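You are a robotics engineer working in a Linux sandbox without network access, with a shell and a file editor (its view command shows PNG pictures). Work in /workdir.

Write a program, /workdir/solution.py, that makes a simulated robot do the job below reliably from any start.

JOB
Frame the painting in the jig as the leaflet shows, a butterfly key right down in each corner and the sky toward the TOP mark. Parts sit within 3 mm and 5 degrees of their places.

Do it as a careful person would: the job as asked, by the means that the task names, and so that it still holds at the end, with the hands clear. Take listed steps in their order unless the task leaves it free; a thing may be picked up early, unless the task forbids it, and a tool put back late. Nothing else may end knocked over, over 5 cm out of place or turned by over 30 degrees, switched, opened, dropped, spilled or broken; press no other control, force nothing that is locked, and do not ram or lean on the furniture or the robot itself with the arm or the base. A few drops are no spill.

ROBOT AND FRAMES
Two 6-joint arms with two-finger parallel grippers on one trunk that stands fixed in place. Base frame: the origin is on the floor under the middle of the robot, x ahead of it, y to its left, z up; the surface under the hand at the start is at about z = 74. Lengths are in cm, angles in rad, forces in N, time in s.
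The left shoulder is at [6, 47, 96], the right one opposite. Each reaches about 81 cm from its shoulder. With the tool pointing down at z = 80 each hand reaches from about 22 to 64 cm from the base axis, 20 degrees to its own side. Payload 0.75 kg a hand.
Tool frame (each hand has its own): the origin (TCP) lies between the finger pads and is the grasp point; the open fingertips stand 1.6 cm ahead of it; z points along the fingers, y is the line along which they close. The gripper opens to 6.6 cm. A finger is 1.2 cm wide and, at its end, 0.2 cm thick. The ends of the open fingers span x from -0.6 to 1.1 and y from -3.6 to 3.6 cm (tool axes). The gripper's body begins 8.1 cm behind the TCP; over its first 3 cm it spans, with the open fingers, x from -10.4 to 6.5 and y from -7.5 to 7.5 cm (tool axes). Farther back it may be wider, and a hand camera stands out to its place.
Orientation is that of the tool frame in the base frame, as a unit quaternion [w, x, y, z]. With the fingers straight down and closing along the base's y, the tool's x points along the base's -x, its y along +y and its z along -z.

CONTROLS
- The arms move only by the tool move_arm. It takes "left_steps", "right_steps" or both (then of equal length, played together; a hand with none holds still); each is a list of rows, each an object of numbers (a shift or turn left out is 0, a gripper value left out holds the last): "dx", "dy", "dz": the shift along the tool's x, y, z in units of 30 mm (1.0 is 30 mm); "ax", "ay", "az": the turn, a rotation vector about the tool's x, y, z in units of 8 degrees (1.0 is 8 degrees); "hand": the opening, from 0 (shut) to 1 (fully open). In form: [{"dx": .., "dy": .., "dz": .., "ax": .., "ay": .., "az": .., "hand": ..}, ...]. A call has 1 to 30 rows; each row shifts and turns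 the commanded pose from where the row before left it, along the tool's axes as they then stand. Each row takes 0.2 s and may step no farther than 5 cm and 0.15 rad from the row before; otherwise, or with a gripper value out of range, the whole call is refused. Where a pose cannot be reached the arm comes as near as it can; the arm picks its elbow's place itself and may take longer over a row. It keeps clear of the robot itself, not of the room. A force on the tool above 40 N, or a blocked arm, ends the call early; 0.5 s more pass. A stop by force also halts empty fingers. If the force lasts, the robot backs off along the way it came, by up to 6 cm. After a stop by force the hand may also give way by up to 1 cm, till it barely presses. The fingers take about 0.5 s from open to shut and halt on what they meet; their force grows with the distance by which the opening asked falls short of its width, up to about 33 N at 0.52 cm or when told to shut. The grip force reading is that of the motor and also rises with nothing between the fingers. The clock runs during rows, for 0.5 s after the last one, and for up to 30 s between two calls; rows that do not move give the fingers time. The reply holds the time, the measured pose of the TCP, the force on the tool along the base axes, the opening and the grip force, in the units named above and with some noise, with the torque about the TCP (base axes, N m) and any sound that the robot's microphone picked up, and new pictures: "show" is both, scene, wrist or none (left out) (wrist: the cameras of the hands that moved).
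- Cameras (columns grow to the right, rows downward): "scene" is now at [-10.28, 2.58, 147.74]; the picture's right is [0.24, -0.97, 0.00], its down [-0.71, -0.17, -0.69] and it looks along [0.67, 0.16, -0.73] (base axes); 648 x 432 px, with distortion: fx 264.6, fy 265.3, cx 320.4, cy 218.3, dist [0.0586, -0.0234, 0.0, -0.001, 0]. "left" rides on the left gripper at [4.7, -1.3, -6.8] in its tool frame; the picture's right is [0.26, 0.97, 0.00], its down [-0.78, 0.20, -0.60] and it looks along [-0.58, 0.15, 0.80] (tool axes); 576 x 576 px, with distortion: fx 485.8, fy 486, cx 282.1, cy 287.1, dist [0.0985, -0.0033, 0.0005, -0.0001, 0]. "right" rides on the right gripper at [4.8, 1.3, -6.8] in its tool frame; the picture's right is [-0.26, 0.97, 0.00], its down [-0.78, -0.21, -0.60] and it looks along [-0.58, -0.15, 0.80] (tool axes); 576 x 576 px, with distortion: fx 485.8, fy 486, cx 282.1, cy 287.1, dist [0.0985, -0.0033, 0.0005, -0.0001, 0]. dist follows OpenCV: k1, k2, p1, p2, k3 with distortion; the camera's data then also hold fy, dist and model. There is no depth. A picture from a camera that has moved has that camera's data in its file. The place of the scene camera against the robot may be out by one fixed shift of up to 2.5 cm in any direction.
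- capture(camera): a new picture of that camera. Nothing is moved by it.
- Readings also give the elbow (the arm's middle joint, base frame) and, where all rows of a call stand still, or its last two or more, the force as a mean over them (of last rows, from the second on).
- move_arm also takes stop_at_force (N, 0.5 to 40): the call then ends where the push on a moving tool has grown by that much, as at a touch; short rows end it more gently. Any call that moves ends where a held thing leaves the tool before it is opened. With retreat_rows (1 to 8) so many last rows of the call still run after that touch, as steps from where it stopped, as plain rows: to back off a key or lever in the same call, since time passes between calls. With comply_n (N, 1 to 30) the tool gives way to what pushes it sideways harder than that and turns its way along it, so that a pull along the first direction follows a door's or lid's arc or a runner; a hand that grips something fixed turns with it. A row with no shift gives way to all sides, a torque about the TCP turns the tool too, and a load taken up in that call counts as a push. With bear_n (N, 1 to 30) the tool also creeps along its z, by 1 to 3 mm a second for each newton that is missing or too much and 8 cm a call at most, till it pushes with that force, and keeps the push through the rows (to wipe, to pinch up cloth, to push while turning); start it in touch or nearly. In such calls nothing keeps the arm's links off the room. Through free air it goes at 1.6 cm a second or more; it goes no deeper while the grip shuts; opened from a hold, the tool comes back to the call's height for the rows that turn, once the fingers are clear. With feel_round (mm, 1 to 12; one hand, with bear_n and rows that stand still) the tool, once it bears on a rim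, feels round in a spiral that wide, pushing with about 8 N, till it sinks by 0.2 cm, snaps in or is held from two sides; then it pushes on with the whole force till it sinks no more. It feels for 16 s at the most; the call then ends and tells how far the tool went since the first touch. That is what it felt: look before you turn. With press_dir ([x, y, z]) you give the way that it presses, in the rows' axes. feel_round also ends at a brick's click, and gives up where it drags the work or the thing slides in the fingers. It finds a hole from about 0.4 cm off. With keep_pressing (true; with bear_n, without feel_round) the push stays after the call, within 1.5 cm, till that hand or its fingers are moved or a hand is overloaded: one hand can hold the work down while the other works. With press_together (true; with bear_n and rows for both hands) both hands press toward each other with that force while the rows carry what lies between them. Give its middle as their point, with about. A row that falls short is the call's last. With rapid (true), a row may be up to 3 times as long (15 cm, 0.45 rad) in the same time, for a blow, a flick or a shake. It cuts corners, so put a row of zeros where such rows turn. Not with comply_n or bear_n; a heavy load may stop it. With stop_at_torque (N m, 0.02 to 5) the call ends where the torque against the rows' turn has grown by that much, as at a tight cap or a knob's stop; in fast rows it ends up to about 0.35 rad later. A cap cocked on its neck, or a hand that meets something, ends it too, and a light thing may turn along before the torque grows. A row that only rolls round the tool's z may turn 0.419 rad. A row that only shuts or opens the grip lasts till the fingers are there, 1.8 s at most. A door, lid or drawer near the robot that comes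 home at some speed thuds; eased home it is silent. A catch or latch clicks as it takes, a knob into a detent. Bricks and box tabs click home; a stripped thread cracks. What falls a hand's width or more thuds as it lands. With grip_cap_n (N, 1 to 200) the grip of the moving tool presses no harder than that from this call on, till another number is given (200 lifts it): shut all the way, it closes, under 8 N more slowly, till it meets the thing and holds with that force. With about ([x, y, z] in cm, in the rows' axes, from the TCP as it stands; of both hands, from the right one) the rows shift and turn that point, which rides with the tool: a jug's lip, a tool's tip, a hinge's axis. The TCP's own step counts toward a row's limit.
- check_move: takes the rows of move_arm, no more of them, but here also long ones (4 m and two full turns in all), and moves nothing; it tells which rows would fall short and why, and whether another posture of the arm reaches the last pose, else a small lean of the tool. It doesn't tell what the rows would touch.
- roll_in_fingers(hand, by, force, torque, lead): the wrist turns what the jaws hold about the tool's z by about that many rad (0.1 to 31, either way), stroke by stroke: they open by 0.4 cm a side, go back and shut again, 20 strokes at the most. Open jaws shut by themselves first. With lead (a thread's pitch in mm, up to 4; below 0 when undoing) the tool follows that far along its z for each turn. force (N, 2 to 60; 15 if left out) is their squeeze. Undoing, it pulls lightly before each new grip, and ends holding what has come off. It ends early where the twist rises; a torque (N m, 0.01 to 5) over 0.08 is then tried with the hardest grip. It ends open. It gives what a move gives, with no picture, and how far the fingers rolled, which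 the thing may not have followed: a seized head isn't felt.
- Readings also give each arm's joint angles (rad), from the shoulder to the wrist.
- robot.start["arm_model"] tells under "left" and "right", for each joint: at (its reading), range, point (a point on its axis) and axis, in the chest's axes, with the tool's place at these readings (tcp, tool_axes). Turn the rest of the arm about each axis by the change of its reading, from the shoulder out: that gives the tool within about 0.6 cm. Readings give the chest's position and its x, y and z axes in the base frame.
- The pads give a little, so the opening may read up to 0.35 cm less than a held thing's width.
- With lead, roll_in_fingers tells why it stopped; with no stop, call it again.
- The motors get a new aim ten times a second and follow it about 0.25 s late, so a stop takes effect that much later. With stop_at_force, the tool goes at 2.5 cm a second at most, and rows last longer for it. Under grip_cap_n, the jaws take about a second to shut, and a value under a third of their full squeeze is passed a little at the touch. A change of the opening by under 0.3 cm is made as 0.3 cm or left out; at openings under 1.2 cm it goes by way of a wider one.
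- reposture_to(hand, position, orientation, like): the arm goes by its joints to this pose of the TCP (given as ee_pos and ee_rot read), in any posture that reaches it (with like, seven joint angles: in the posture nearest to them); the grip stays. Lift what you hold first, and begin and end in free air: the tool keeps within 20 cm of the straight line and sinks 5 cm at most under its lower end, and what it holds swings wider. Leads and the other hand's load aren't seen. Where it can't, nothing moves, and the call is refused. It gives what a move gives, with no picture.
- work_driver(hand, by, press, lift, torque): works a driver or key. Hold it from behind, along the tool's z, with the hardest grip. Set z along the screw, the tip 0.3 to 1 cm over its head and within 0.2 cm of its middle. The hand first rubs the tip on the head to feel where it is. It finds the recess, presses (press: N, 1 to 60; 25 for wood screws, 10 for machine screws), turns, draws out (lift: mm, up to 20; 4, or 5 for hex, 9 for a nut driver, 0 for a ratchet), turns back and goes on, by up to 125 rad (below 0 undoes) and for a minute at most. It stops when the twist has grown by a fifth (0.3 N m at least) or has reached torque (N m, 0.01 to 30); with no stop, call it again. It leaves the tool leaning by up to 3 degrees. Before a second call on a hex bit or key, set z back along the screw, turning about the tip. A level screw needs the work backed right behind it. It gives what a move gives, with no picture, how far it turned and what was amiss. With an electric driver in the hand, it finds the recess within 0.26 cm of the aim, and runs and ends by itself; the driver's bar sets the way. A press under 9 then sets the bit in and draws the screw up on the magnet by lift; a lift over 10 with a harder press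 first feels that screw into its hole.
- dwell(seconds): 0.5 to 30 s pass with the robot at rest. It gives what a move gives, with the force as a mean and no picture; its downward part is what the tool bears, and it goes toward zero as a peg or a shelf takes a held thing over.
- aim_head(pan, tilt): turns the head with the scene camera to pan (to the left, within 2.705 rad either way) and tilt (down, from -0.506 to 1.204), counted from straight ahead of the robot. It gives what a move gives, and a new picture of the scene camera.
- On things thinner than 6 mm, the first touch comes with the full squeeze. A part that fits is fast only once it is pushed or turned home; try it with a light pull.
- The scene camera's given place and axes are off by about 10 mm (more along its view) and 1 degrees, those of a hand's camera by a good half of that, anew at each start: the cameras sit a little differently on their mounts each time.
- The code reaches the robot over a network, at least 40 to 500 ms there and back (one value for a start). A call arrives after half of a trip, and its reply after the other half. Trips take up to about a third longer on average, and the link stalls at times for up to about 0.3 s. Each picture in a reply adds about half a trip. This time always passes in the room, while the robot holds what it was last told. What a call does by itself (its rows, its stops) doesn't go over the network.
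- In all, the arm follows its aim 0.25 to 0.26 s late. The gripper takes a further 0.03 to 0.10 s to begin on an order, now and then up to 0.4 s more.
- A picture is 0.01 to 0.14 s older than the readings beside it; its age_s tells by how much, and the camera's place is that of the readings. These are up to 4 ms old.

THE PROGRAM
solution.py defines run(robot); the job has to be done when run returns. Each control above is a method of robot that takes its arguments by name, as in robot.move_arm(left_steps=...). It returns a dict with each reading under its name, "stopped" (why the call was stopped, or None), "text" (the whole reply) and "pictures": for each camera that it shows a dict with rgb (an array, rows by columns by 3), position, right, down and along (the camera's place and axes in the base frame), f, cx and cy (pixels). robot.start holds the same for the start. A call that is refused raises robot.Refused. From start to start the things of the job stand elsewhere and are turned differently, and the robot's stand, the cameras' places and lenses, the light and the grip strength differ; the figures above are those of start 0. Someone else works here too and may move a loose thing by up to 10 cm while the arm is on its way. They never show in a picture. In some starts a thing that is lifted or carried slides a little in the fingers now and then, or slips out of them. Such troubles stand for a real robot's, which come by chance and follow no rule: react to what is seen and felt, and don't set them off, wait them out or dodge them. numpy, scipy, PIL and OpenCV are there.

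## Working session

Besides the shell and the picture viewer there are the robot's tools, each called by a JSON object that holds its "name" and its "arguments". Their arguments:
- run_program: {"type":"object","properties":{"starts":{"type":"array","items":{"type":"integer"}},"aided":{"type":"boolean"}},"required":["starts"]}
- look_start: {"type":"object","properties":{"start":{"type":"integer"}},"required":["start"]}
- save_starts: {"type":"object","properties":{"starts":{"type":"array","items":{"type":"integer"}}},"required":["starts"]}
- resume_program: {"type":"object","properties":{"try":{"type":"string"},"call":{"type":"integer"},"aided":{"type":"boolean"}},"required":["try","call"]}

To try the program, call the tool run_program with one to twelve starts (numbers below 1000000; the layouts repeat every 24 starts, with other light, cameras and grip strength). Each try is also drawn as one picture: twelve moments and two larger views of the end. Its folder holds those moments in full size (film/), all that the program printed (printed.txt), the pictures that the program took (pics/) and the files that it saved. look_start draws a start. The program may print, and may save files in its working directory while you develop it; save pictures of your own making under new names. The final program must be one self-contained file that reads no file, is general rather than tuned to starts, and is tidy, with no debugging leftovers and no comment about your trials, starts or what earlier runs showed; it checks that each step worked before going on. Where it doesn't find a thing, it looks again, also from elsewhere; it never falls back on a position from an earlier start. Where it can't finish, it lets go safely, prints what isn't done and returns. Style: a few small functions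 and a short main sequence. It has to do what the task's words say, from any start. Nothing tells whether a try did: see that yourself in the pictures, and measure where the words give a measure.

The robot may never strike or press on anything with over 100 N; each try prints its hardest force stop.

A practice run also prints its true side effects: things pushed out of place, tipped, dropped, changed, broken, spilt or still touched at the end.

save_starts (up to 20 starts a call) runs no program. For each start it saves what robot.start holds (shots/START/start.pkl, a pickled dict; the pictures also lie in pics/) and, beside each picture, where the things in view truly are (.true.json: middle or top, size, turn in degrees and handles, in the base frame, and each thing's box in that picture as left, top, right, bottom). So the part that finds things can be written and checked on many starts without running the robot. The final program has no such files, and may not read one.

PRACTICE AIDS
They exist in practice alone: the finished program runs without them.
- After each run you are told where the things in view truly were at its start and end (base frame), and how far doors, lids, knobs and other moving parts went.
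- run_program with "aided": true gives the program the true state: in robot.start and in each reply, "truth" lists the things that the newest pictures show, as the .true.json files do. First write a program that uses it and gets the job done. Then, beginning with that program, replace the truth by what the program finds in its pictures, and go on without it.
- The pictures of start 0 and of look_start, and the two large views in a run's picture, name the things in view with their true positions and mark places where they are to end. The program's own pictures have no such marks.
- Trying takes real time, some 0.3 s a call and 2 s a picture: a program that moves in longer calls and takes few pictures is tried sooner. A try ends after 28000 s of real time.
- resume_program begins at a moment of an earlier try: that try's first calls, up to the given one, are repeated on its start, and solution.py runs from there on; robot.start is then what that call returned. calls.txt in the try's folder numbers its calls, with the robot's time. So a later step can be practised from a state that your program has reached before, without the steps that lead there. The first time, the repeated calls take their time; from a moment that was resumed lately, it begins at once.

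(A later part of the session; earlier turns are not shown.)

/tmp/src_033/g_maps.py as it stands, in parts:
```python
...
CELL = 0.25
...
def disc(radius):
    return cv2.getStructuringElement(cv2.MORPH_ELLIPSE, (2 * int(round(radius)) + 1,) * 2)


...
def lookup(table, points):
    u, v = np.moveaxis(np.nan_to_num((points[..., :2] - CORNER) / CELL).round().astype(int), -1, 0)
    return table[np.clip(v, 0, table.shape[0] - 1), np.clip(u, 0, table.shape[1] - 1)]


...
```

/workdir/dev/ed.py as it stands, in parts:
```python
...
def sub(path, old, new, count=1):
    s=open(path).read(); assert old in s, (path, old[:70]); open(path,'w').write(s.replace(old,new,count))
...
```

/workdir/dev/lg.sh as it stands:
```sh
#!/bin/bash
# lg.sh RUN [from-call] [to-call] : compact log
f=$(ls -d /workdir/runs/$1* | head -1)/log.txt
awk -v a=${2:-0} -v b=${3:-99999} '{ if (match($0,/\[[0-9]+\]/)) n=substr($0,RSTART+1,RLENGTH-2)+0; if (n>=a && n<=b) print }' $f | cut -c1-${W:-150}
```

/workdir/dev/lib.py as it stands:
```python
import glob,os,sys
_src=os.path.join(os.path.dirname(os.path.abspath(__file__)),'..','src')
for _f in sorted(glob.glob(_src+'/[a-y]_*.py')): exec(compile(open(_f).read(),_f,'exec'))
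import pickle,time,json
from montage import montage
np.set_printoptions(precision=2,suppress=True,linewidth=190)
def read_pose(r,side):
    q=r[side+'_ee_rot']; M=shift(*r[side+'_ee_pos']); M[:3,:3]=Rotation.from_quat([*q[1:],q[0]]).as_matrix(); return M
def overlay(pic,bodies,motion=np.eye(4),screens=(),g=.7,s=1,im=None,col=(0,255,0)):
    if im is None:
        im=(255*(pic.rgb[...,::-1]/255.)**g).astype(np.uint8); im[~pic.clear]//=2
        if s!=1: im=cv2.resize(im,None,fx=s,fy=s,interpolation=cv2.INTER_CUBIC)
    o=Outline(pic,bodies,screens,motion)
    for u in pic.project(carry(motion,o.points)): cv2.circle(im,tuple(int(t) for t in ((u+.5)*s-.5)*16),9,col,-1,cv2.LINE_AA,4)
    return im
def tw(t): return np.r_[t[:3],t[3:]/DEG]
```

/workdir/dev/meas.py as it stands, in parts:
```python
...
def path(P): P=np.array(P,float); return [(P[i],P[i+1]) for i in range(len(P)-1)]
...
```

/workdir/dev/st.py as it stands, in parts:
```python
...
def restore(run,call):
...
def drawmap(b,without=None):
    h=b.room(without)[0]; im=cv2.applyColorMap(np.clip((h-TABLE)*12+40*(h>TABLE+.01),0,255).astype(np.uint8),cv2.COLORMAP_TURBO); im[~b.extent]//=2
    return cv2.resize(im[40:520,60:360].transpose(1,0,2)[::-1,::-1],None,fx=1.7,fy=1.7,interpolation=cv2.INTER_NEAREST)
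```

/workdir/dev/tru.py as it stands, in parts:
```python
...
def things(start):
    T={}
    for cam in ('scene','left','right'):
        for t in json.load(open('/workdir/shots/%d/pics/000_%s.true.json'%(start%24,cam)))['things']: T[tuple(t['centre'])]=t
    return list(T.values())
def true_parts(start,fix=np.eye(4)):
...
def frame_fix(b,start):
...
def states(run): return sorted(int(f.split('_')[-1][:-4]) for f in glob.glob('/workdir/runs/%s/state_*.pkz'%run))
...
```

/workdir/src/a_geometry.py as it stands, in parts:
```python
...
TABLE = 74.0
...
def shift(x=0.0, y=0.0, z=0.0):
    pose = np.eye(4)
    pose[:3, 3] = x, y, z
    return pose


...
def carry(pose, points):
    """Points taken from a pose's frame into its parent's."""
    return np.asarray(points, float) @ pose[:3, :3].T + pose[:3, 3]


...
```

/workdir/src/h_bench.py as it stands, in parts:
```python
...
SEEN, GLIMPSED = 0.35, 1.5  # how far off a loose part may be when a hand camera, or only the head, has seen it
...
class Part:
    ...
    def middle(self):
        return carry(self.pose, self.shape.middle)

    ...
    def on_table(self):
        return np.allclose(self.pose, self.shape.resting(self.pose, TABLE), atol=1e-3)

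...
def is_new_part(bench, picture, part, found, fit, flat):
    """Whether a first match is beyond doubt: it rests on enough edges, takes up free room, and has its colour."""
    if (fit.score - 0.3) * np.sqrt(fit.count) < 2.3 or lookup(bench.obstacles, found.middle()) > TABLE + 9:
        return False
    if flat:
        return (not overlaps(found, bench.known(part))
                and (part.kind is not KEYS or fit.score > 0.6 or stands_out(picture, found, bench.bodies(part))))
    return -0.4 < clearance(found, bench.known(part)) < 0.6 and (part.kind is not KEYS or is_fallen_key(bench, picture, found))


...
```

```bash
cd /workdir/dev; cat > t_116.py <<'E'
from st import *
b=restore('035_start116',416)
print([ (p.kind.name,p.middle().round(1),round(p.doubt,2),lookup(b.obstacles,p.middle()),lookup(b.extent,p.middle())) for p in b.loose])
for p in ((68.5,-15.7,74),(68.5,-20.9,74)): print(lookup(b.obstacles,np.array(p)),lookup(b.extent,np.array(p)))
cv2.imwrite('m.png',drawmap(b))
E
python3 t_116.py; ./lg.sh 035_start116 177 192 | cut -c1-200 | head -60
```

```text
[('spruce panel', array([ 40.7, -20.2,  75. ]), 0.35, np.float32(74.0), np.True_), ('barn panel', array([ 32.4, -34.5,  75. ]), 0.35, np.float32(74.0), np.True_)]
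102.0 True
102.0 True
[177] =align JRRR pic177 s0.72 n720 d[ 0.02  0.09 -0.02] r[0.8 0.1 0.2]
[177] =align J pic177 s0.62 n361 d[0.09 0.02 0.17] r[-0.7 -0.1  0.1]
[177] =align R pic177 s0.84 n57 d[-0.07 -0.02 -0.1 ] r[-0.1  0.1 -0.1]
[177] =align R pic177 s0.81 n238 d[-0.06  0.   -0.15] r[0.  0.1 0.3]
[177] =align R pic177 s0.81 n88 d[-0.07 -0.04  0.  ] r[ 0.   0.  -0.2]
[177] =align R pic177 s0.66 n265 d[-0.01 -0.01  0.  ] r[0.  0.  0.4]
[177] =align R pic177 s0.47 n582 d[-0.01 -0.17  0.  ] r[ 0.   0.  -0.4]
[177] =align R pic177 s0.78 n426 d[-0.13  0.   -0.34] r[ 1.9 -0.4 -0.2]
[177] =misfit [ 0.24 -0.32] off (-0.12 0.14 -0.50 y-0.4 t2.1) []
[177] #### fill top right key t=424 real=508
[178] inspect [ 50.  -16.6  74.8]
  [179] =route r q[ 0.77  0.64  1.42 -0.68  0.91 -1.67] miss [  2.  -1.  -2.   3.   1. -10.]
  [180] =align JRRRR pic180 s0.49 n1104 d[0.09 0.01 0.11] r[ 1.1 -0.3 -0. ]
  [180] =align J pic180 s0.68 n600 d[ 0.08  0.05 -0.27] r[-1.3  0.  -0. ]
  [180] =align R pic180 s0.87 n41 d[0.06 0.   0.02] r[ 0. -0. -0.]
  [180] =align R pic180 s0.71 n80 d[-0.02 -0.02 -0.01] r[-0.   0.1  0.2]
  [180] =align R pic180 s0.85 n269 d[ 0.12 -0.12 -0.1 ] r[ 0.3 -0.1  0.1]
  [180] =align R pic180 s0.84 n42 d[0.07 0.02 0.  ] r[0. 0. 0.]
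  [180] =align R pic180 s0.74 n94 d[-0.03 -0.01  0.  ] r[0.  0.  0.1]
  [180] =align R pic180 s0.68 n346 d[ 0.08 -0.17  0.  ] r[0.  0.  0.1]
  [180] =spot barn panel 0.22@40,-19,180 0.21@50,-18,15 0.19@41,-14,150 0.13@49,-23,-30
  [180] =spot spruce panel 0.45@40,-19,180 0.24@41,-15,120 0.20@50,-18,15 0.16@46,-13,60
  [180] =spot rail 0.63@37,-14,-150 0.42@43,-19,-50 0.39@41,-20,-30 0.32@38,-21,60
  [180] =spot key 0.93@50,-16,0 0.72@46,-20,0 0.33@48,-13,0 0.33@45,-17,0
    [180] =align K pic180 s0.28 n119 d[-0.51 -0.05  0.  ] r[-0.   0.  11.2]
    [180] =align K pic180 s0.31 n121 d[ 0.54  0.41 -0.  ] r[ 0.  -0.   5.7]
    [180] =align K pic180 s0.31 n121 d[ 0.54  0.41 -0.  ] r[ -0.   -0.  -23.5]
    [180] =align K pic180 s0.68 n121 d[ 0.32 -0.47 -0.  ] r[ 0.  -0.  24.8]
    [180] =align K pic180 s0.67 n118 d[ 0.32 -0.47 -0.  ] r[ 0.  -0.  -5.3]
    [180] =align K pic180 s0.21 n121 d[-0.47  0.52  0.  ] r[-0.   0.  -7.4]
    [180] =align K pic180 s0.40 n110 d[-0.07 -0.11  0.01] r[-0.   0.  -3.5]
    [180] =align K pic180 s0.39 n111 d[-0.03  0.1   0.01] r[-0.  -0.  -3.8]
    [180] =align K pic180 s0.33 n86 d[-0.08 -0.1   0.  ] r[-0.   0.  -2.2]
    [180] =is_new_part True s0.68 n121 clear -0.00
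  [180] =check_part True (49.92 -16.87 74.00 y114.8 t0.0)
    [180] =align K pic180 s0.21 n120 d[-1.6   0.13  0.01] r[-0.   0.   5.7]
    [180] =align K pic180 s0.24 n125 d[-1.47  1.96  0.02] r[-0. -0. -4.]
    [180] =align K pic180 s0.13 n125 d[-0.71  0.85  0.  ] r[-0.   0.  -2.2]
    [180] =align K pic180 s0.28 n121 d[-0.18  1.3  -0.  ] r[ 0.  -0.  14.3]
    [180] =align K pic180 s0.26 n122 d[-0.27  1.16 -0.  ] r[ 0.  -0.  -8.3]
    [180] =align K pic180 s0.21 n127 d[-2.96  2.26  0.01] r[0.  0.  5.8]
    [180] =align K pic180 s0.35 n93 d[-0.05  0.1  -0.  ] r[-0.   0.  -4.2]
    [180] =align K pic180 s0.35 n94 d[ 0.11 -0.21 -0.  ] r[-0.   0.   9.4]
    [180] =align K pic180 s0.37 n67 d[-0.08  0.13  0.  ] r[-0.   0.  -5.5]
    [180] =align K pic180 s0.36 n63 d[ 0.27  0.13 -0.  ] r[ 0.  -0.  -5.1]
  [180] =check_part False (46.00 -19.60 74.00 y0.0 t0.0)
[180] =inspect b?[ 32.4 -34. ] k?[ 27. -35.] k?[ 70.8 -38.2] k?[53.8 43.4] k?[ 64. -20.] k[ 49.9 -16.9] s?[ 40.8 -19.6]
[180] inspect [ 27.  -35.   74.8]
  [181] =route r q[ 0.76  0.24  2.13 -0.42  1.21 -0.43] miss [-3.  4. -4.  3. -3. -3.]
  [182] =align JRRRR pic182 s0.00 n0 d[0. 0. 0.] r[0. 0. 0.]
  [182] =spot barn panel 0.67@32,-35,-30 0.24@24,-31,150 0.22@33,-30,30 0.18@29,-39,-90
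  [182] =spot spruce panel 0.22@24,-31,150 0.21@32,-35,-30 0.14@33,-29,30 0.12@28,-27,105
  [182] =spot rail 0.33@33,-32,140 0.31@24,-32,-140 0.28@38,-22,-160 0.26@35,-31,150
  [182] =spot key 0.82@27,-35,0 0.49@36,-25,0 0.40@33,-38,0 0.28@23,-37,0
    [182] =align K pic182 s0.13 n25 d[2.3  0.73 0.1 ] r[ 0.3 -0.4 -1.5]
    [182] =align K pic182 s0.34 n61 d[0.64 0.49 0.04] r[ 0.1 -0.1  5.5]
    [182] =align K pic182 s0.43 n77 d[-0.56  0.78 -0.04] r[ 0.3 -0.1  7.3]
    [182] =align K pic182 s0.42 n41 d[2.06 2.29 0.11] r[ 0.7 -0.5 16.5]
    [182] =align K pic182 s0.29 n107 d[-1.45  1.2  -0.07] r[0.2 0.1 0.2]
    [182] =align K pic182 s0.32 n116 d[-0.17 -0.05  0.02] r[-0.1  0.  10.9]
```

View /workdir/dev/m.png

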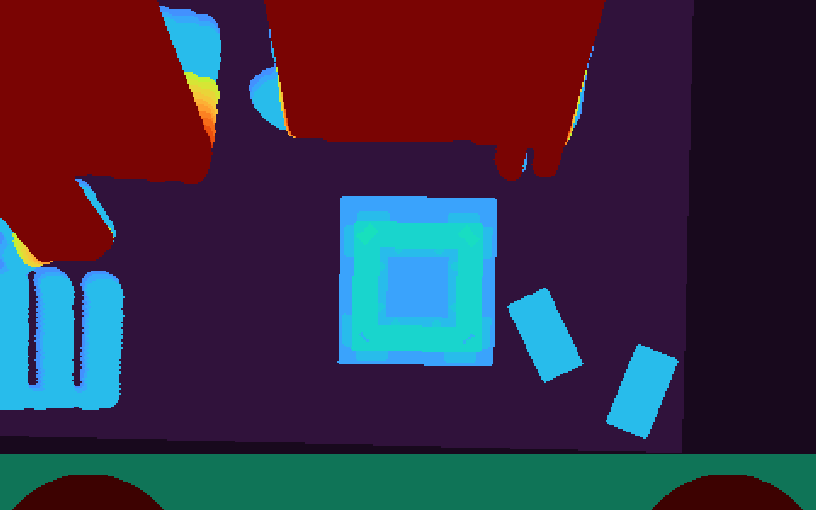

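```bash
cd /workdir; cat src/g_maps.py src/e_finding.py; ls runs/035_start116/pics | grep scene
```

```text
# ---------------------------------------------------------------- maps of the bench

CELL = 0.25
CORNER = np.array([0.0, -70.0])
GRID = np.stack(np.meshgrid(np.arange(0, 100, CELL), np.arange(-70, 70, CELL)), -1)
WORKTOP = (20, 86, -54, 56)


def disc(radius):
    return cv2.getStructuringElement(cv2.MORPH_ELLIPSE, (2 * int(round(radius)) + 1,) * 2)


def over_grid(picture, mask, z):
    """A mask of pixels, read at each point of the grid at some height."""
    pixels = picture.project(np.dstack([GRID, np.full(GRID.shape[:2], z)]))
    return cv2.remap(mask.astype(np.uint8), pixels.astype(np.float32), None, cv2.INTER_NEAREST)


def large_patches(mask, least):
    _, labels, stats, _ = cv2.connectedComponentsWithStats(mask.astype(np.uint8), connectivity=4)
    return np.isin(labels, 1 + np.flatnonzero(stats[1:, 4] > least))


def bare_table(picture):
    """Mask of the pixels of the scene picture that show the table, with the shaded gaps between slats."""
    colours = against_table(picture)
    grey = cv2.morphologyEx((likeness(colours, "table") > 0.62).astype(np.uint8), cv2.MORPH_OPEN, disc(1))
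    timber = ((colours[..., 0] - colours[..., 2] > 0.35) & (colours[..., 0] > 0)).astype(np.uint8)
    return large_patches(grey | cv2.morphologyEx(timber, cv2.MORPH_BLACKHAT, disc(5)), 1000)


def table_extent(picture):
    bare = over_grid(picture, bare_table(picture), TABLE) * (GRID[..., 0] > 22)
    box = cv2.minAreaRect(cv2.findNonZero(large_patches(bare, 0.03 * bare.sum()).astype(np.uint8)))
    return cv2.fillConvexPoly(np.zeros_like(bare), cv2.boxPoints(box).round().astype(np.int32), 1) > 0


def obstacle_heights(picture, extent, known):
    """Heights of whatever else stands on the table.

    A thing is taken to reach as high as the picture shows no table behind the line up from its foot.
    """
    other = (~bare_table(picture) & ~picture.silhouette(known, 4)).astype(np.uint8)
    other = large_patches(cv2.morphologyEx(other, cv2.MORPH_OPEN, disc(2)), 170)
    standing = cv2.erode(extent.astype(np.uint8), disc(2 / CELL))
    heights = np.zeros(extent.shape, np.float32)
    for z in np.arange(0, 28, 0.7):
        standing &= over_grid(picture, other, TABLE + z)
        heights += 0.7 * standing
    heights = cv2.morphologyEx(heights, cv2.MORPH_OPEN, disc(2))
    heights[GRID[..., 0] < 22] = 4
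    heights[norm(np.abs(GRID) - [6, 47], axis=-1) < 13] = 22
    return TABLE + cv2.dilate(heights, disc(1 / CELL))


def lookup(table, points):
    u, v = np.moveaxis(np.nan_to_num((points[..., :2] - CORNER) / CELL).round().astype(int), -1, 0)
    return table[np.clip(v, 0, table.shape[0] - 1), np.clip(u, 0, table.shape[1] - 1)]


def raised(heights, bodies):
    """A height map with some bodies added."""
    layer = np.zeros_like(heights)
    solids = [carry(body.pose, solid) for body in bodies for solid in body.shape.solids]
    for solid in sorted(solids, key=lambda s: s[:, 2].max()):
        corners = ((solid[:, :2] - CORNER) / CELL * 16).round().astype(np.int32)
        cv2.fillConvexPoly(layer, cv2.convexHull(corners), solid[:, 2].max(), shift=4)
    return np.maximum(heights, layer)


# ---------------------------------------------------------------- finding things by their colours

# Colour as a multiple of the table's grey, and how far its log brightness and hue may stray.
COLOURS = {"walnut": ((0.6, 0.465, 0.4), 0.7, 0.25), "wood": ((1.4, 1.28, 1.05), 0.3, 0.22),
           "barn": ((1.33, 0.6, 0.6), 0.5, 0.45), "spruce": ((0.52, 0.74, 0.56), 0.55, 0.24),
           "lawn": ((1.08, 1.2, 0.7), 0.4, 0.25), "sky": ((1.14, 1.28, 1.4), 0.3, 0.15)}
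Kind = namedtuple("Kind", "name shape height cell turns patches")


def panel_kind(motif):
    return Kind(motif + " panel", PANEL, PANEL_HEIGHT, 0.4, 24, [
        (motif, 0.55, oblong(-3, 1.5, -1.8, 1.8)), ("lawn", 0.25, oblong(-5.7, -3.8, -2.7, 2.7)),
        ("sky", 0.2, oblong(3.8, 5.7, -2.7, 2.7))])


JIGS = Kind("jig", JIG, 0, 0.6, 48, [
    ("wood", 2.5, oblong(-11.1, 12.9, -11.1, 11.1)), ("wood", -1.9, oblong(-13.1, 14.9, -13.1, 13.1))])
RAILS = Kind("rail", RAIL, 1.3, 0.35, 36, [
    ("walnut", 1.8, [(-8.9, 0), (8.9, 0), (4.8, 4.1), (-4.8, 4.1)]),
    ("walnut", -1.5, [(-10.9, -0.9), (10.9, -0.9), (5.1, 5.0), (-5.1, 5.0)]),
    ("table", 0.5, oblong(-11, 11, -2.5, 6.5)), ("table", -0.3, oblong(-6, 6, 0.5, 3.5))])
KEYS = Kind("key", KEY, 1.3, 0.2, 1, [
    ("wood", 0.7, oblong(-0.4, 0.4, -0.4, 0.4)), ("wood", -1.2, oblong(-2.6, 2.6, -2.6, 2.6)),
    ("table", 0.7, oblong(-3, 3, -3, 3)), ("table", -0.7, oblong(-0.7, 0.7, -0.7, 0.7))])
BARNS, SPRUCES = panel_kind("barn"), panel_kind("spruce")


def against_table(picture):
    """Log colour of each pixel over the table's, which is taken from the plain grey pixels round it."""
    colour = np.log(picture.smooth + 1)
    small = cv2.resize(colour, None, fx=0.25, fy=0.25, interpolation=cv2.INTER_AREA)
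    light = small.mean(-1)
    pixels = np.stack(np.indices(light.shape)[::-1], -1) * 4 + 1.5
    x, y, _ = picture.on_plane(pixels, TABLE).T.reshape(3, *light.shape)
    plain = (small.std(-1) < 0.085) & (light > np.log(70)) & (norm(np.gradient(light), axis=0) < 0.035)
    plain &= picture.shows(pixels, 0) & (np.abs(x - 50) < 25) & (np.abs(y - 5) < 50)
    grey = np.median(small[plain], axis=0) if plain.sum() > 30 else np.full(3, np.log(150), np.float32)
    small -= grey
    plain &= (np.abs(small.mean(-1)) < 0.25) & (small.std(-1) < 0.035)
    weight = cv2.GaussianBlur(plain.astype(np.float32), (0, 0), 7)[..., None] + 0.005
    drift = cv2.GaussianBlur(small * plain[..., None], (0, 0), 7) / weight
    return colour - grey - cv2.resize(drift, colour.shape[1::-1])


def likeness(colours, name):
    """How well (0 to 1) log colours against the table's match a named colour."""
    def match(off, brightness, hue):
        light = off.mean(-1)
        miss = (light / brightness) ** 2 + ((off - light[..., None]) ** 2).sum(-1) / hue ** 2
        return (1 / (1 + miss ** 2)).astype(np.float32)

    table = match(colours, np.where(colours.mean(-1) > 0, 0.14, 0.7), 0.1)
    if name == "table":
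        return table
    ratio, brightness, hue = COLOURS[name]
    return (1 - table) * match(colours - np.log(ratio), brightness, hue)


def spot(picture, kind, area, extent, known=(), floor=TABLE, most=6):
    """Likely poses of a kind of thing in an area (x0, x1, y0, y1), as (score, pose), best first.

    What lies outside the table's extent, or behind known bodies, counts neither way.
    """
    half = int(max(norm(outline, axis=1).max() for *_, outline in kind.patches) / kind.cell) + 1
    xs, ys = (np.arange(low - half * kind.cell, high + half * kind.cell, kind.cell)
              for low, high in (area[:2], area[2:]))
    grid = np.stack(np.broadcast_arrays(xs[None], ys[:, None], floor + kind.height), -1)
    pixels = picture.project(grid)
    valid = (picture.shows(pixels, 1, ~picture.silhouette(known, 1)) & lookup(extent, grid)).astype(np.float32)
    colours = cv2.remap(against_table(picture), pixels.astype(np.float32), None, cv2.INTER_LINEAR)
    maps = {colour: valid * likeness(colours, colour) for colour, *_ in kind.patches}
    yaws = np.arange(kind.turns) * 2 * np.pi / kind.turns
    scores = np.zeros((kind.turns, len(ys) - 2 * half, len(xs) - 2 * half), np.float32)
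    for i, yaw in enumerate(yaws):
        for n, (colour, weight, outline) in enumerate(kind.patches):
            corners = carry(turn(2, yaw), level(outline, 0))[:, :2] / kind.cell + half
            patch = cv2.fillConvexPoly(np.zeros((2 * half + 1,) * 2, np.float32),
                                       (corners * 16).round().astype(np.int32), 1, shift=4)
            seen, total = (cv2.matchTemplate(m, patch / patch.sum(), cv2.TM_CCORR)
                           for m in (valid, maps[colour]))
            scores[i] += weight * total / np.maximum(seen, 0.6) - (n == 0) * (seen < 0.4)
    found, best = [], scores.max(0)
    for _ in range(most):
        v, u = np.unravel_index(best.argmax(), best.shape)
        pose = planar(xs[u + half], ys[v + half], floor, yaws[scores[:, v, u].argmax()])
        found.append((best[v, u], pose))
        best[kind.shape.gap(carry(inv(pose), grid[half:-half, half:-half])) < 1.8] = -9
    return found


000_scene.json
000_scene.png
020_scene.json
020_scene.png
365_scene.json
365_scene.png
420_scene.json
420_scene.png
472_scene.json
472_scene.png
```

```bash
cd /workdir; python3 -c "
import cv2
im=cv2.imread('runs/035_start116/pics/365_scene.png'); 
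c=im[20:200,280:520]; cv2.imwrite('dev/m.png',cv2.resize(c,None,fx=4,fy=4,interpolation=cv2.INTER_CUBIC))"; dev/lg.sh 035_start116 316 367 | grep "inspect\|is_new\|check_part True\|spot key" | cut -c1-200 | head -70
```

```text
  [319] =spot key 0.62@54,43,0
  [319] =spot key 0.51@64,-20,0
  [319] =spot key 0.48@47,-21,0
[319] inspect [53.8 43.4 74.8]
  [321] =spot key 0.51@54,44,0 0.47@46,43,0 0.41@43,43,0 0.37@53,46,0
[321] =inspect k[ 29.5 -35. ] b?[ 32.4 -34.4] s?[ 40.8 -19.6] k?[ 64. -20.] k?[ 46.8 -20.8]
[321] inspect [ 64.  -20.   74.8]
  [324] =spot key 0.93@65,-16,0 0.91@65,-21,0 0.37@75,-24,0 0.31@72,-24,0
    [324] =is_new_part False s0.70 n81 clear 0.02
    [324] =is_new_part False s0.62 n100 clear 0.03
[324] =inspect k[ 29.5 -35. ] b?[ 32.4 -34.4] s?[ 40.8 -19.6] k?[ 46.8 -20.8]
[324] inspect [ 46.8 -20.8  74.8]
  [326] =spot key 0.82@46,-20,0 0.32@53,-18,0 0.31@46,-17,0 0.25@42,-25,0
[326] =inspect k[ 29.5 -35. ] b?[ 32.4 -34.4] s?[ 40.8 -19.6]
[326] inspect [35  0]
  [328] =spot key 0.41@37,-3,0 0.38@37,-0,0 0.36@37,8,0 0.35@37,3,0
[328] =inspect k[ 29.5 -35. ] b?[ 32.4 -34.4] s?[ 40.8 -19.6]
[328] inspect [ 35 -18]
    [330] =is_new_part True s0.84 n231 clear -0.36
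  [330] =check_part True (40.73 -20.24 74.00 y-154.4 t0.0)
  [330] =spot key 0.49@35,-20,0 0.41@36,-11,0 0.39@36,-8,0 0.35@36,-6,0
[330] =inspect k[ 29.5 -35. ] b?[ 32.4 -34.4] s[ 40.7 -20.2]
[330] inspect [35 18]
  [333] =spot key 0.39@37,9,0 0.32@37,4,0 0.30@37,7,0 0.30@24,4,0
[333] =inspect k[ 29.5 -35. ] b?[ 32.4 -34.4] s[ 40.7 -20.2]
[333] inspect [ 35 -36]
    [336] =is_new_part True s0.85 n144 clear -0.32
  [336] =check_part True (32.37 -34.51 74.00 y-22.0 t0.0)
  [336] =spot key 0.38@23,-37,0 0.28@27,-29,0 0.26@37,-33,0 0.24@27,-31,0
[336] =inspect s[ 40.7 -20.2] b[ 32.4 -34.5]
[336] inspect [35 36]
  [339] =spot key 0.54@31,44,0 0.48@42,44,0 0.40@37,44,0 0.36@31,50,0
[339] =inspect s[ 40.7 -20.2] b[ 32.4 -34.5]
[339] inspect [51  0]
  [341] =spot key 0.32@39,10,0 0.17@41,17,0 0.15@37,18,0 0.15@60,-13,0
[341] =inspect s[ 40.7 -20.2] b[ 32.4 -34.5]
[341] inspect [ 51 -18]
  [344] =spot key 1.00@65,-16,0 0.87@65,-21,0 0.44@69,-16,0 0.31@69,-18,0
    [344] =is_new_part False s0.70 n100 clear 0.01
    [344] =is_new_part False s0.66 n100 clear 0.02
[344] =inspect s[ 40.7 -20.2] b[ 32.4 -34.5]
[344] inspect [51 18]
  [347] =spot key 0.41@70,16,0 0.27@38,10,0 0.18@59,27,0 0.18@65,23,0
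[347] =inspect s[ 40.7 -20.2] b[ 32.4 -34.5]
[347] inspect [ 51 -36]
  [350] =spot key 0.89@65,-16,0 0.70@65,-21,0 0.26@62,-36,0 0.24@46,-22,0
    [350] =is_new_part False s0.57 n72 clear 0.14
    [350] =is_new_part False s0.63 n54 clear 0.08
[350] =inspect s[ 40.7 -20.2] b[ 32.4 -34.5]
[350] inspect [51 36]
  [353] =spot key 0.58@55,44,0 0.47@47,44,0 0.39@37,44,0 0.39@41,44,0
[353] =inspect s[ 40.7 -20.2] b[ 32.4 -34.5]
[353] inspect [67  0]
  [355] =spot key 0.70@66,-16,0 0.32@65,-14,0 0.31@65,-21,0 0.31@61,-11,0
    [355] =is_new_part False s0.64 n57 clear 0.03
[355] =inspect s[ 40.7 -20.2] b[ 32.4 -34.5]
[355] inspect [ 67 -18]
  [358] =spot key 1.00@65,-16,0 0.93@65,-21,0 0.41@69,-17,0 0.36@69,-15,0
    [358] =is_new_part False s0.66 n75 clear 0.02
    [358] =is_new_part False s0.70 n97 clear 0.03
[358] =inspect s[ 40.7 -20.2] b[ 32.4 -34.5]
[358] inspect [67 18]
  [361] =spot key 0.47@85,29,0 0.41@81,29,0 0.40@64,31,0 0.30@86,16,0
[361] =inspect s[ 40.7 -20.2] b[ 32.4 -34.5]
[361] inspect [ 67 -36]
  [364] =spot key 1.06@65,-21,0 0.62@81,-25,0 0.44@69,-24,0 0.41@74,-25,0
    [364] =is_new_part False s0.67 n66 clear 0.04
[364] =inspect s[ 40.7 -20.2] b[ 32.4 -34.5]
[364] inspect [67 36]
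  [367] =spot key 0.61@55,44,0 0.43@56,47,0 0.40@64,32,0 0.39@85,29,0
```

View /workdir/dev/m.png

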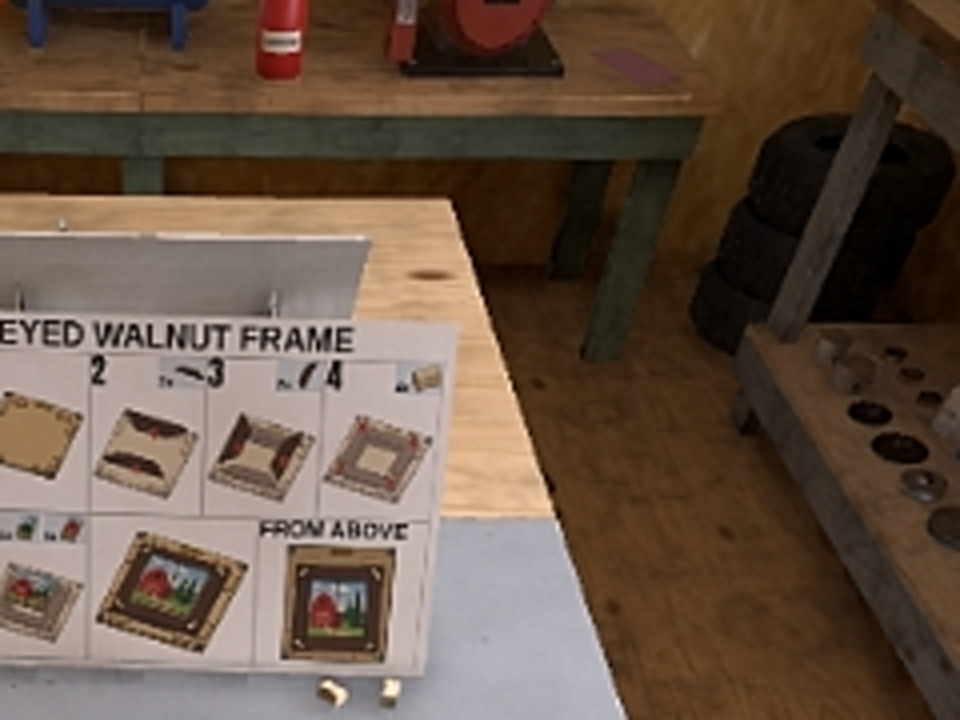

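```bash
cd /workdir; cat dev/lib.py dev/tru.py dev/t_feas2.py; cat dev/ed.py; cat dev/x_debug.py | head -150
```

```text
import glob,os,sys
_src=os.path.join(os.path.dirname(os.path.abspath(__file__)),'..','src')
for _f in sorted(glob.glob(_src+'/[a-y]_*.py')): exec(compile(open(_f).read(),_f,'exec'))
import pickle,time,json
from montage import montage
np.set_printoptions(precision=2,suppress=True,linewidth=190)
def read_pose(r,side):
    q=r[side+'_ee_rot']; M=shift(*r[side+'_ee_pos']); M[:3,:3]=Rotation.from_quat([*q[1:],q[0]]).as_matrix(); return M
def overlay(pic,bodies,motion=np.eye(4),screens=(),g=.7,s=1,im=None,col=(0,255,0)):
    if im is None:
        im=(255*(pic.rgb[...,::-1]/255.)**g).astype(np.uint8); im[~pic.clear]//=2
        if s!=1: im=cv2.resize(im,None,fx=s,fy=s,interpolation=cv2.INTER_CUBIC)
    o=Outline(pic,bodies,screens,motion)
    for u in pic.project(carry(motion,o.points)): cv2.circle(im,tuple(int(t) for t in ((u+.5)*s-.5)*16),9,col,-1,cv2.LINE_AA,4)
    return im
def tw(t): return np.r_[t[:3],t[3:]/DEG]
from st import *
from show import picture
KN={'walnut rail':RAILS,'butterfly key':KEYS,'barn panel':BARNS,'spruce panel':SPRUCES}
def things(start):
    T={}
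    for cam in ('scene','left','right'):
        for t in json.load(open('/workdir/shots/%d/pics/000_%s.true.json'%(start%24,cam)))['things']: T[tuple(t['centre'])]=t
    return list(T.values())
def true_parts(start,fix=np.eye(4)):
    out=[]
    for t in things(start):
        if t['name'] in KN:
            k=KN[t['name']]; P=planar(*t['centre'][:2],TABLE,t['yaw']*DEG)
            if k is RAILS: P=P@shift(y=-2.15)
            if k in (BARNS,SPRUCES): P=P@turn(2,np.pi/2)
            out.append(Part(k,fix@P,SEEN))
    return out
def mid(p): return carry(p.pose,[0,2.15*(p.kind is RAILS),0])[:2]
def frame_fix(b,start):
    T=true_parts(start); A=[];B_=[]
    for p in b.loose:
        if p.doubt<=SEEN:
            c=[t for t in T if t.shape is p.shape and norm(mid(t)-mid(p))<4.5]
            if c: A.append(mid(min(c,key=lambda t:norm(mid(t)-mid(p))))); B_.append(mid(p))
    A,B_=np.array(A),np.array(B_); w=np.ones(len(A),bool)
    for it in range(4):
        a,c=A[w]-A[w].mean(0),B_[w]-B_[w].mean(0); ang=np.arctan2((a[:,0]*c[:,1]-a[:,1]*c[:,0]).sum(),(a*c).sum())
        fix=shift(*B_[w].mean(0))@turn(2,ang)@shift(*-A[w].mean(0)); r=norm(carry(fix,np.c_[A,0*A[:,0]])[:,:2]-B_,axis=1); w=r<max(0.7,1.5*np.median(r))
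    return fix
def states(run): return sorted(int(f.split('_')[-1][:-4]) for f in glob.glob('/workdir/runs/%s/state_*.pkz'%run))
if __name__=='__main__':
  for run in sorted(glob.glob('/workdir/runs/%s_*'%sys.argv[1])):
    run=os.path.basename(run); start=int(run.split('start')[1]); b=restore(run,states(run)[-1]); fix=frame_fix(b,start); T=true_parts(start,fix); s=[]; used=[]
    for p in b.loose:
        c=[t for t in T if t.shape is p.shape and norm(mid(t)-mid(p))<2.5]
        if p.doubt>SEEN: continue
        if not c or c[0] in used: s.append('FALSE %s%s'%(p.kind.name[0],mid(p).round())); continue
        t=c[0]; used.append(t); dy=wrap(yaw_of(p.pose)-yaw_of(t.pose),np.pi if p.kind is KEYS else 2*np.pi)/DEG; d=norm(mid(t)-mid(p))
        if t.kind is not p.kind or d>.6 or abs(dy)>4: s.append('%s>%s %.1f %.0f'%(t.kind.name[0],p.kind.name[0],d,dy))
    print(start,'fix %s %.1f'%(carry(fix,[50,0,0])[:2]-[50,0],yaw_of(fix)/DEG),' | '.join(s+['MISS %s%s'%(t.kind.name[0],mid(t).round()) for t in T if t not in used]))
from tru import *
for run in sorted(sum((glob.glob('/workdir/runs/%s_*'%a) for a in sys.argv[1:]),[])):
    run=os.path.basename(run); start=int(run.split('start')[1]); b=restore(run,states(run)[-1]); b.fitted={}
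    try: b.loose=true_parts(start,frame_fix(b,start))
    except Exception as e: print(start,e); continue
    out=[]
    for p in [p for p in b.loose if p.kind is RAILS]:
        g=GRIPS['rail']; room=b.room(p); c=np.min([picking_costs(a,room,p.pose,g) for a in b.arms],0)+[x.cost for x in g]; w=np.array([x.width for x in g])
        out.append('(%3.0f,%3.0f y%4.0f) '%(*p.middle()[:2],yaw_of(p.pose)/DEG)+'/'.join('%4.1f'%c[w==k].min() for k in (3.0,3.1,3.05)))
    print(start,' '.join(out))
import os; os.chdir('/workdir')
def sub(path, old, new, count=1):
    s=open(path).read(); assert old in s, (path, old[:70]); open(path,'w').write(s.replace(old,new,count))
def span(path, a, b, new):
    s=open(path).read(); i=s.index(a); j=s.index(b,i+1) if b else len(s); open(path,'w').write(s[:i]+new+s[j:])
A,B,C,D,E_,F,G,H,I,J,K,Z=['src/'+f for f in sorted(os.listdir('src')) if f.endswith('.py')][:12]
X='dev/x_debug.py'
# ---- debugging hooks (never part of the final program)
import pickle, time, traceback, sys, os
np.set_printoptions(precision=2, suppress=True, linewidth=200)
_LOG = open('log.txt', 'w'); _N = {'call': 0, 'pic': 0, 'depth': 0}; _ST = {}; _FITS = []; _PICS = []
def dbg(*a):
    print('  ' * _N['depth'] + '[%d]' % _N['call'], *a, file=_LOG, flush=True)
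def _pl(P): return '(%.2f %.2f %.2f y%.1f t%.1f)' % (*P[:3, 3], yaw_of(P) / DEG, np.arccos(np.clip(P[2, 2], -1, 1)) / DEG)
class _Robot:
    def __init__(s, r): s._r = r; s.start = r.start; s.Refused = r.Refused
    def __getattr__(s, n):
        f = getattr(s._r, n)
        def g(**k):
            _N['call'] += 1; r = f(**k); _ST['reply'] = r if 'clock' in r else _ST.get('reply', {})
            if r.get('stopped') or 'short by' in r['text']: dbg('STOP', r.get('stopped'), [l for l in r['text'].split('\n') if 'stops so' in l or 'short by' in l or 'sound' in l], r.get('left_finger_gap'), r.get('right_finger_gap'))
            elif 'sound' in r['text'] or 'heard' in r['text']: dbg('SOUND', [l for l in r['text'].split('\n') if 'sound' in l or 'heard' in l])
            if r.get('pictures'): _N['pic'] = _N['call']; _PICS.append(_N['call']); _ST['truth'] = r.get('truth')
            return r
        return g
_QUIET = []
def _wrap(name, before=None, after=None, owner=None):
    f = getattr(owner, name) if owner else globals()[name]
    def g(*a, **k):
        if before: dbg(name, before(*a, **k))
        _N['depth'] += 1
        try: r = f(*a, **k)
        except Trouble as e:
            if e is not _ST.get('e'): _ST['e'] = e; dbg('TROUBLE', e)
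            raise
        finally: _N['depth'] -= 1
        if after:
            t = after(r, *a, **k)
            if t is not None: dbg('=' + name, t)
        return r
    setattr(owner, name, g) if owner else globals().__setitem__(name, g)
def _shape_name(s): return {id(RAIL): 'R', id(KEY): 'K', id(PANEL): 'P', id(JIG): 'J', id(FINGER): 'F'}[id(s)]
def _after_align(fit, jobs, modes):
    pic, bodies, screens = jobs[0]; c = bodies[0].pose
    d = between(c, fit.motion @ c)
    _FITS.append((_N['pic'], pic.pose.copy(), _ST.get('gap'), [(_shape_name(b.shape), b.pose.copy()) for b in bodies],
                  [(_shape_name(b.shape), b.pose.copy()) for b in screens], modes, tuple(fit), np.packbits(pic.clear)))
    return '%s pic%d s%.2f n%d d%s r%s' % (''.join(_shape_name(b.shape) for b in bodies), _N['pic'], fit.score, fit.count, d[:3], (d[3:] / DEG).round(1))
_wrap('align', None, _after_align)
_wrap('spot', None, lambda r, pic, kind, *a, **k: kind.name + ' ' + ' '.join('%.2f@%.0f,%.0f,%.0f' % (s, *P[:2, 3], yaw_of(P) / DEG) for s, P in r))
_wrap('bear', lambda arm, p, f: '%s %s' % (f, carry(arm.tool(), p)), lambda r, arm, p, f: '%.2f %s' % (r, carry(arm.tool(), p)), Arm); _wrap('learn_height', lambda arm, p, h: '%.2f' % (carry(arm.tool(), p)[2] - h), lambda r, arm, p, h: '%.2f F%s' % (carry(arm.tool(), p)[2] - h, _ST['reply'].get(arm.side + '_contact_force')), Arm)
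def _gl(g, short):
    t, P = g.arm.tool(), g.pose(short)
    return '%s %.1f off %s %s F%s' % (g.arm.side[0], short, carry(t, TIP) - carry(P, TIP), (between(P, t)[3:] / DEG).round(1), np.round(_ST['reply'].get(g.arm.side + '_contact_force', 0)))
_wrap('to', None, lambda r, g, short, *a: _gl(g, short), Glide); _wrap('on', lambda g, short, *a: _gl(g, short), lambda r, g, short, *a: _gl(g, 0), Glide)
_wrap('fingers_to', None, lambda r, arm, g: '%.2f -> %.2f' % (g, arm.gap), Arm)
_wrap('route', None, lambda r, b, arm, q, *a: '%s q%s miss %s' % (arm.side[0], q, (1000 * (q - arm.q)).round()))
_wrap('inspect', lambda b, p, *a: np.array(p), lambda r, b, *a: ' '.join('%s%s%s' % (p.kind.name[0], '?' * (p.doubt > SEEN), p.pose[:2, 3].round(1)) for p in b.loose))
_wrap('survey', None, lambda r, b, *a: _pl(b.jig.pose) + ' '.join('%s%s%s' % (p.kind.name[0], '?' * (p.doubt > SEEN), p.pose[:2, 3].round(1)) for p in b.loose))
_wrap('meet_jig', lambda b, arm: arm.side, lambda r, b, arm: '%s %s' % (arm.error[ZERO] / DEG, arm.error[SHOULDER]))
_wrap('pick', lambda b, arm, part, g: '%s %s %s tilt %.0f x %.1f w %.1f' % (arm.side, part.kind.name, _pl(part.pose), -np.arcsin(g.tool[2, 0]) / DEG, carry(g.tool, TIP)[0], g.width) + ' h %.1f' % (carry(part.pose @ g.tool, TIP)[2] - carry(part.pose, part.shape.corners)[:, 2].min()) + (' skew %.0f' % (g.skew / DEG) if g.skew else ''))
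_wrap('put', lambda b, arm, pl: '%s %s' % (pl.name, _pl(b.goal(pl))))
_wrap('let_go', lambda b, arm: _pl(in_hand(arm)[0].pose))
_wrap('press', lambda b, p, s, f: '%s %s' % (f, s)); _wrap('push_rail', lambda b, p, pl: _pl(p.pose))
def _tr(p): return [(t['centre'], t['yaw'], t['tilt']) for t in (_ST.get('truth') or []) if norm(np.array(t['centre']) - carry(p.pose, p.shape.points.mean(0))) < 5 and t['name'][-3:] == p.kind.name[-3:]]
_wrap('misfit', None, lambda r, b, p, pl: '%s off %s %s' % (np.array(r), _pl(inv(b.goal(pl)) @ p.pose), _tr(p)) if r[0] < 6 else None)
def _so(r, picture, body, others):
    colours = against_table(picture); w = colours[..., 0] - colours[..., 2]
    inside = picture.silhouette([body]) & picture.clear; around = picture.silhouette([body], 12) & ~picture.silhouette([body], 5) & picture.clear & ~picture.silhouette(others, 3)
    return '%s in %.2f (%.2f) out %.2f' % (r, (w[inside] > .14).mean(), np.median(w[inside]), (w[around] > .14).mean())
_wrap('stands_out', None, _so)
def _lu(r, bench, arm, *a):
    tr = [(t['centre'], t['yaw'], t['tilt']) for t in (_ST.get('truth') or []) if norm(np.array(t['centre']) - carry(arm.tool(), TIP)) < 6 and t['name'][-3:] == arm.held.kind.name[-3:]]
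    return '%s truth %s' % (_pl(in_hand(arm)[0].pose), tr)
_wrap('line_up', None, _lu)
_wrap('check_part', None, lambda r, b, arm, pic, p, *a, **k: '%s %s%s' % (r, _pl(p.pose), ' mid %s %s' % (p.middle(), _tr(p)) if not p.on_table() or p.pose[2, 2] < .9 else ''))
_wrap('is_new_part', None, lambda r, b, pic, p, found, fit, flat: '%s s%.2f n%d clear %.2f' % (r, fit.score, fit.count, clearance(found, b.known(p))))
def _ff(r, b, l): return '%s | truth %s' % (['%s mid %s' % (_pl(p.pose), p.middle()) for p in b.loose if p.doubt <= SEEN and norm(p.middle() - l.middle()) < 12 and p.kind is l.kind and (not p.on_table() or norm(p.middle() - l.middle()) < 9)], [(t['centre'], t['yaw'], t['tilt']) for t in (_ST.get('truth') or []) if norm(np.array(t['centre']) - l.middle()) < 9 and t['name'][-3:] == l.kind.name[-3:]])
_wrap('find_fallen', lambda b, l: (b.fallen.append(l), _dump(b, 'fallen'), b.fallen.pop(), '%s %s' % (l.kind.name, l.middle()))[3], _ff)
_wrap('review_rails', lambda b: '')
def _dump(bench, tag):
    arms = [{k: v for k, v in vars(a).items() if k not in ('robot', 'held')} for a in bench.arms]
    part = lambda p: (p.kind.name, {k: v for k, v in vars(p).items() if k not in ('kind', 'shape')})
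    st = dict(arms=arms, jig=bench.jig.pose, extent=np.packbits(bench.extent), obstacles=np.round((bench.obstacles - TABLE) * 5).astype(np.uint8),
              head_fix=bench.head_fix, loose=[part(p) for p in bench.loose], fitted={k: part(p) for k, p in bench.fitted.items()}, call=_N['call'], tag=tag,
              more=(bench.lost_at, [part(p) for p in bench.fallen], bench.key_fell))
    import zlib; open('state_%d.pkz' % _N['call'], 'wb').write(zlib.compress(pickle.dumps(st)))
def _restore(bench, st):
    def part(name, d):
        p = Part({k.name: k for k in KINDS}[name], d['pose'], d['doubt']); vars(p).update(d); return p
    for a, d in zip(bench.arms, st['arms']): vars(a).update(d)
    bench.jig = Body(JIG, st['jig']); bench.extent = np.unpackbits(st['extent']).reshape(GRID.shape[:2]) > 0
    bench.obstacles = (st['obstacles'] / 5 + TABLE).astype(np.float32); bench.head_fix = st['head_fix']
    bench.loose = [part(*p) for p in st['loose']]; bench.fitted = {k: part(*p) for k, p in st['fitted'].items()}
    _N['call'] += st['call']
    if 'more' in st: bench.lost_at, f, bench.key_fell = st['more']; bench.fallen = [part(*p) for p in ([f] if isinstance(f, tuple) else f or [])]
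_fill = fill_next
def fill_next(bench):
    name = bench.unfilled()[0].name
    if STOP_BEFORE and name.startswith(STOP_BEFORE): _dump(bench, name); dbg('#### STOP before', name); raise SystemError('debug stop')
    if not any(a.held for a in bench.arms): _dump(bench, name)
    dbg('#### fill', name, 't=%.0f real=%.0f' % (_ST.get('reply', {}).get('clock', 0), time.time() - _ST['t0']))
    if time.time() - _ST['t0'] > 4000: raise SystemError('debug time-out')
    try: _fill(bench)
    except ValueError: traceback.print_exc(file=_LOG); raise
_Bench, _bearings, _run = Bench, get_bearings, run
def get_bearings(bench):
    if RESUME is None: return _bearings(bench)
    import base64, zlib; _restore(bench, pickle.loads(zlib.decompress(base64.b64decode(RESUME))))
def run(robot):
    _ST['t0'] = time.time(); r = _Robot(robot)
    try: _run(r)
    except Exception: traceback.print_exc(file=sys.stdout); traceback.print_exc(file=_LOG)
    dbg('#### end t=%.0f real=%.0f' % (_ST.get('reply', {}).get('clock', 0), time.time() - _ST['t0']))
    import zlib; open('fits.pkz', 'wb').write(zlib.compress(pickle.dumps((_FITS, _PICS))))
```

```bash
cd /workdir; python3 - <<'E'
import sys; sys.path.insert(0,'dev')
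from ed import *
sub(H,'''    if (fit.score - 0.3) * np.sqrt(fit.count) < 2.3 or lookup(bench.obstacles, found.middle()) > TABLE + 9:
        return False
''','''    behind_something = lookup(cv2.erode(bench.obstacles, disc(3.5 / CELL)), found.middle()) > TABLE + 9
    if (fit.score - 0.3) * np.sqrt(fit.count) < 2.3 or behind_something:
        return False
''')
E
cd dev; sed -n 1,30p show.py; cat > t_feas3.py <<'E'
# every part of every layout: is it accepted as new, and is there a plan for it once all parts are known?
from tru import *
seen=set()
for run in sorted(sum((glob.glob('/workdir/runs/%s_*'%a) for a in sys.argv[1:]),[]),reverse=True):
    run=os.path.basename(run); start=int(run.split('start')[1])
    if start%24 in seen or len(states(run))<5: continue
    b0=restore(run,states(run)[0]); b=restore(run,states(run)[-1])
    P=[]
    for s in states(run):
        P+=[p for p in restore(run,s).loose if p.doubt<=SEEN and p.on_table()]
    c=copy.copy(b); c.loose=P
    try: fix=frame_fix(c,start)
    except Exception as e:
        # use the jig
        t=[t for t in things(start) if 'jig' in t['name']][0]; fix=shift(*(carry(b.jig.pose,[0.9,0,0])[:2]-t['centre'][:2]))
    seen.add(start%24)
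    T=true_parts(start,fix); deep=cv2.erode(b0.obstacles,disc(3.5/CELL))
    print(start%24,run,' '.join('%s(%.0f,%.0f):%.0f/%.0f'%(p.kind.name[0],*p.middle()[:2],lookup(b0.obstacles,p.middle())-TABLE,lookup(deep,p.middle())-TABLE) for p in T if lookup(b0.obstacles,p.middle())>TABLE+.1))
print(sorted(set(range(24))-seen))
E
python3 t_feas3.py 027 028 029 030 031 032 033 035
```

```text
"""show.py RUN call [call...] [o=0] [c=halfsize] [s=scale] [cols=n] [w=which shape letter]: montage of pictures with the last fits drawn"""
import sys; sys.path.insert(0,'/workdir/dev')
from lib import *
import zlib
from PIL import Image
SH=dict(R=RAIL,K=KEY,P=PANEL,J=JIG,F=FINGER)
def load(name):
    run=sorted(glob.glob('/workdir/runs/'+name+'*'))[0]
    F,P=pickle.loads(zlib.decompress(open(run+'/fits.pkz','rb').read()))
    pics=sorted(glob.glob(run+'/pics/*.png'),key=lambda f:int(os.path.basename(f).split('_')[0]))[-len(P):]
    return F,dict(zip(P,pics))
def picture(f):
    d=json.load(open(f[:-4]+'.json')); d['rgb']=np.array(Image.open(f).convert('RGB')); return Picture(d)
def bodies(l): return [Body(SH[n],p) for n,p in l]
if __name__=='__main__':
    opt=dict(a.split('=') for a in sys.argv[2:] if '=' in a); calls=[int(a) for a in sys.argv[2:] if '=' not in a]
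    F,files=load(sys.argv[1]); ims=[]; s=float(opt.get('s',1))
    for c in calls:
        pic=picture(files[c]); fits=[f for f in F if f[0]==c]
        im=cv2.resize((255*(pic.rgb[...,::-1]/255.)**.75).astype(np.uint8),None,fx=s,fy=s,interpolation=cv2.INTER_CUBIC); mid=pic.size/2
        best={}
        for f in fits:
            key=(''.join(n for n,_ in f[3]),tuple((f[3][0][1][:2,3]/3).round()))
            if key not in best or f[6][1]>best[key][6][1]: best[key]=f
        for (names,_),f in best.items():
            pic.pose=f[1]; col={'J':(0,255,0),'R':(255,255,0),'K':(0,0,255),'P':(255,0,255),'F':(0,255,255)}[names[0]]
            if names[0]==opt.get('w'): mid=pic.project(carry(f[6][0]@f[3][0][1],SH[names[0]].points.mean(0)))
            if opt.get('o','1')!='0' and (opt.get('o','1')=='1' or names[0] in opt['o']): overlay(pic,bodies(f[3]),f[6][0],bodies(f[4]),s=s,im=im,col=col)
        if 'c' in opt:
            h=int(opt['c']); u,v=np.clip(mid,h,pic.size-h); im=im[int((v-h)*s):int((v+h)*s),int((u-h)*s):int((u+h)*s)]
17 035_start137 
15 035_start135 
14 035_start134 r(40,38):13/0
2 035_start122 k(56,-41):1/0
0 035_start120 
23 035_start119 
22 035_start118 k(47,-40):1/0
21 035_start117 
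20 035_start116 k(66,-15):28/0 k(66,-21):28/0
19 035_start115 
1 033_start97 
18 033_start114 
16 033_start112 
13 033_start109 
12 033_start108 
11 033_start107 
4 033_start100 
10 032_start82 
9 032_start81 
8 032_start80 
7 032_start79 
6 032_start78 
5 032_start77 
3 032_start75 
[]
```

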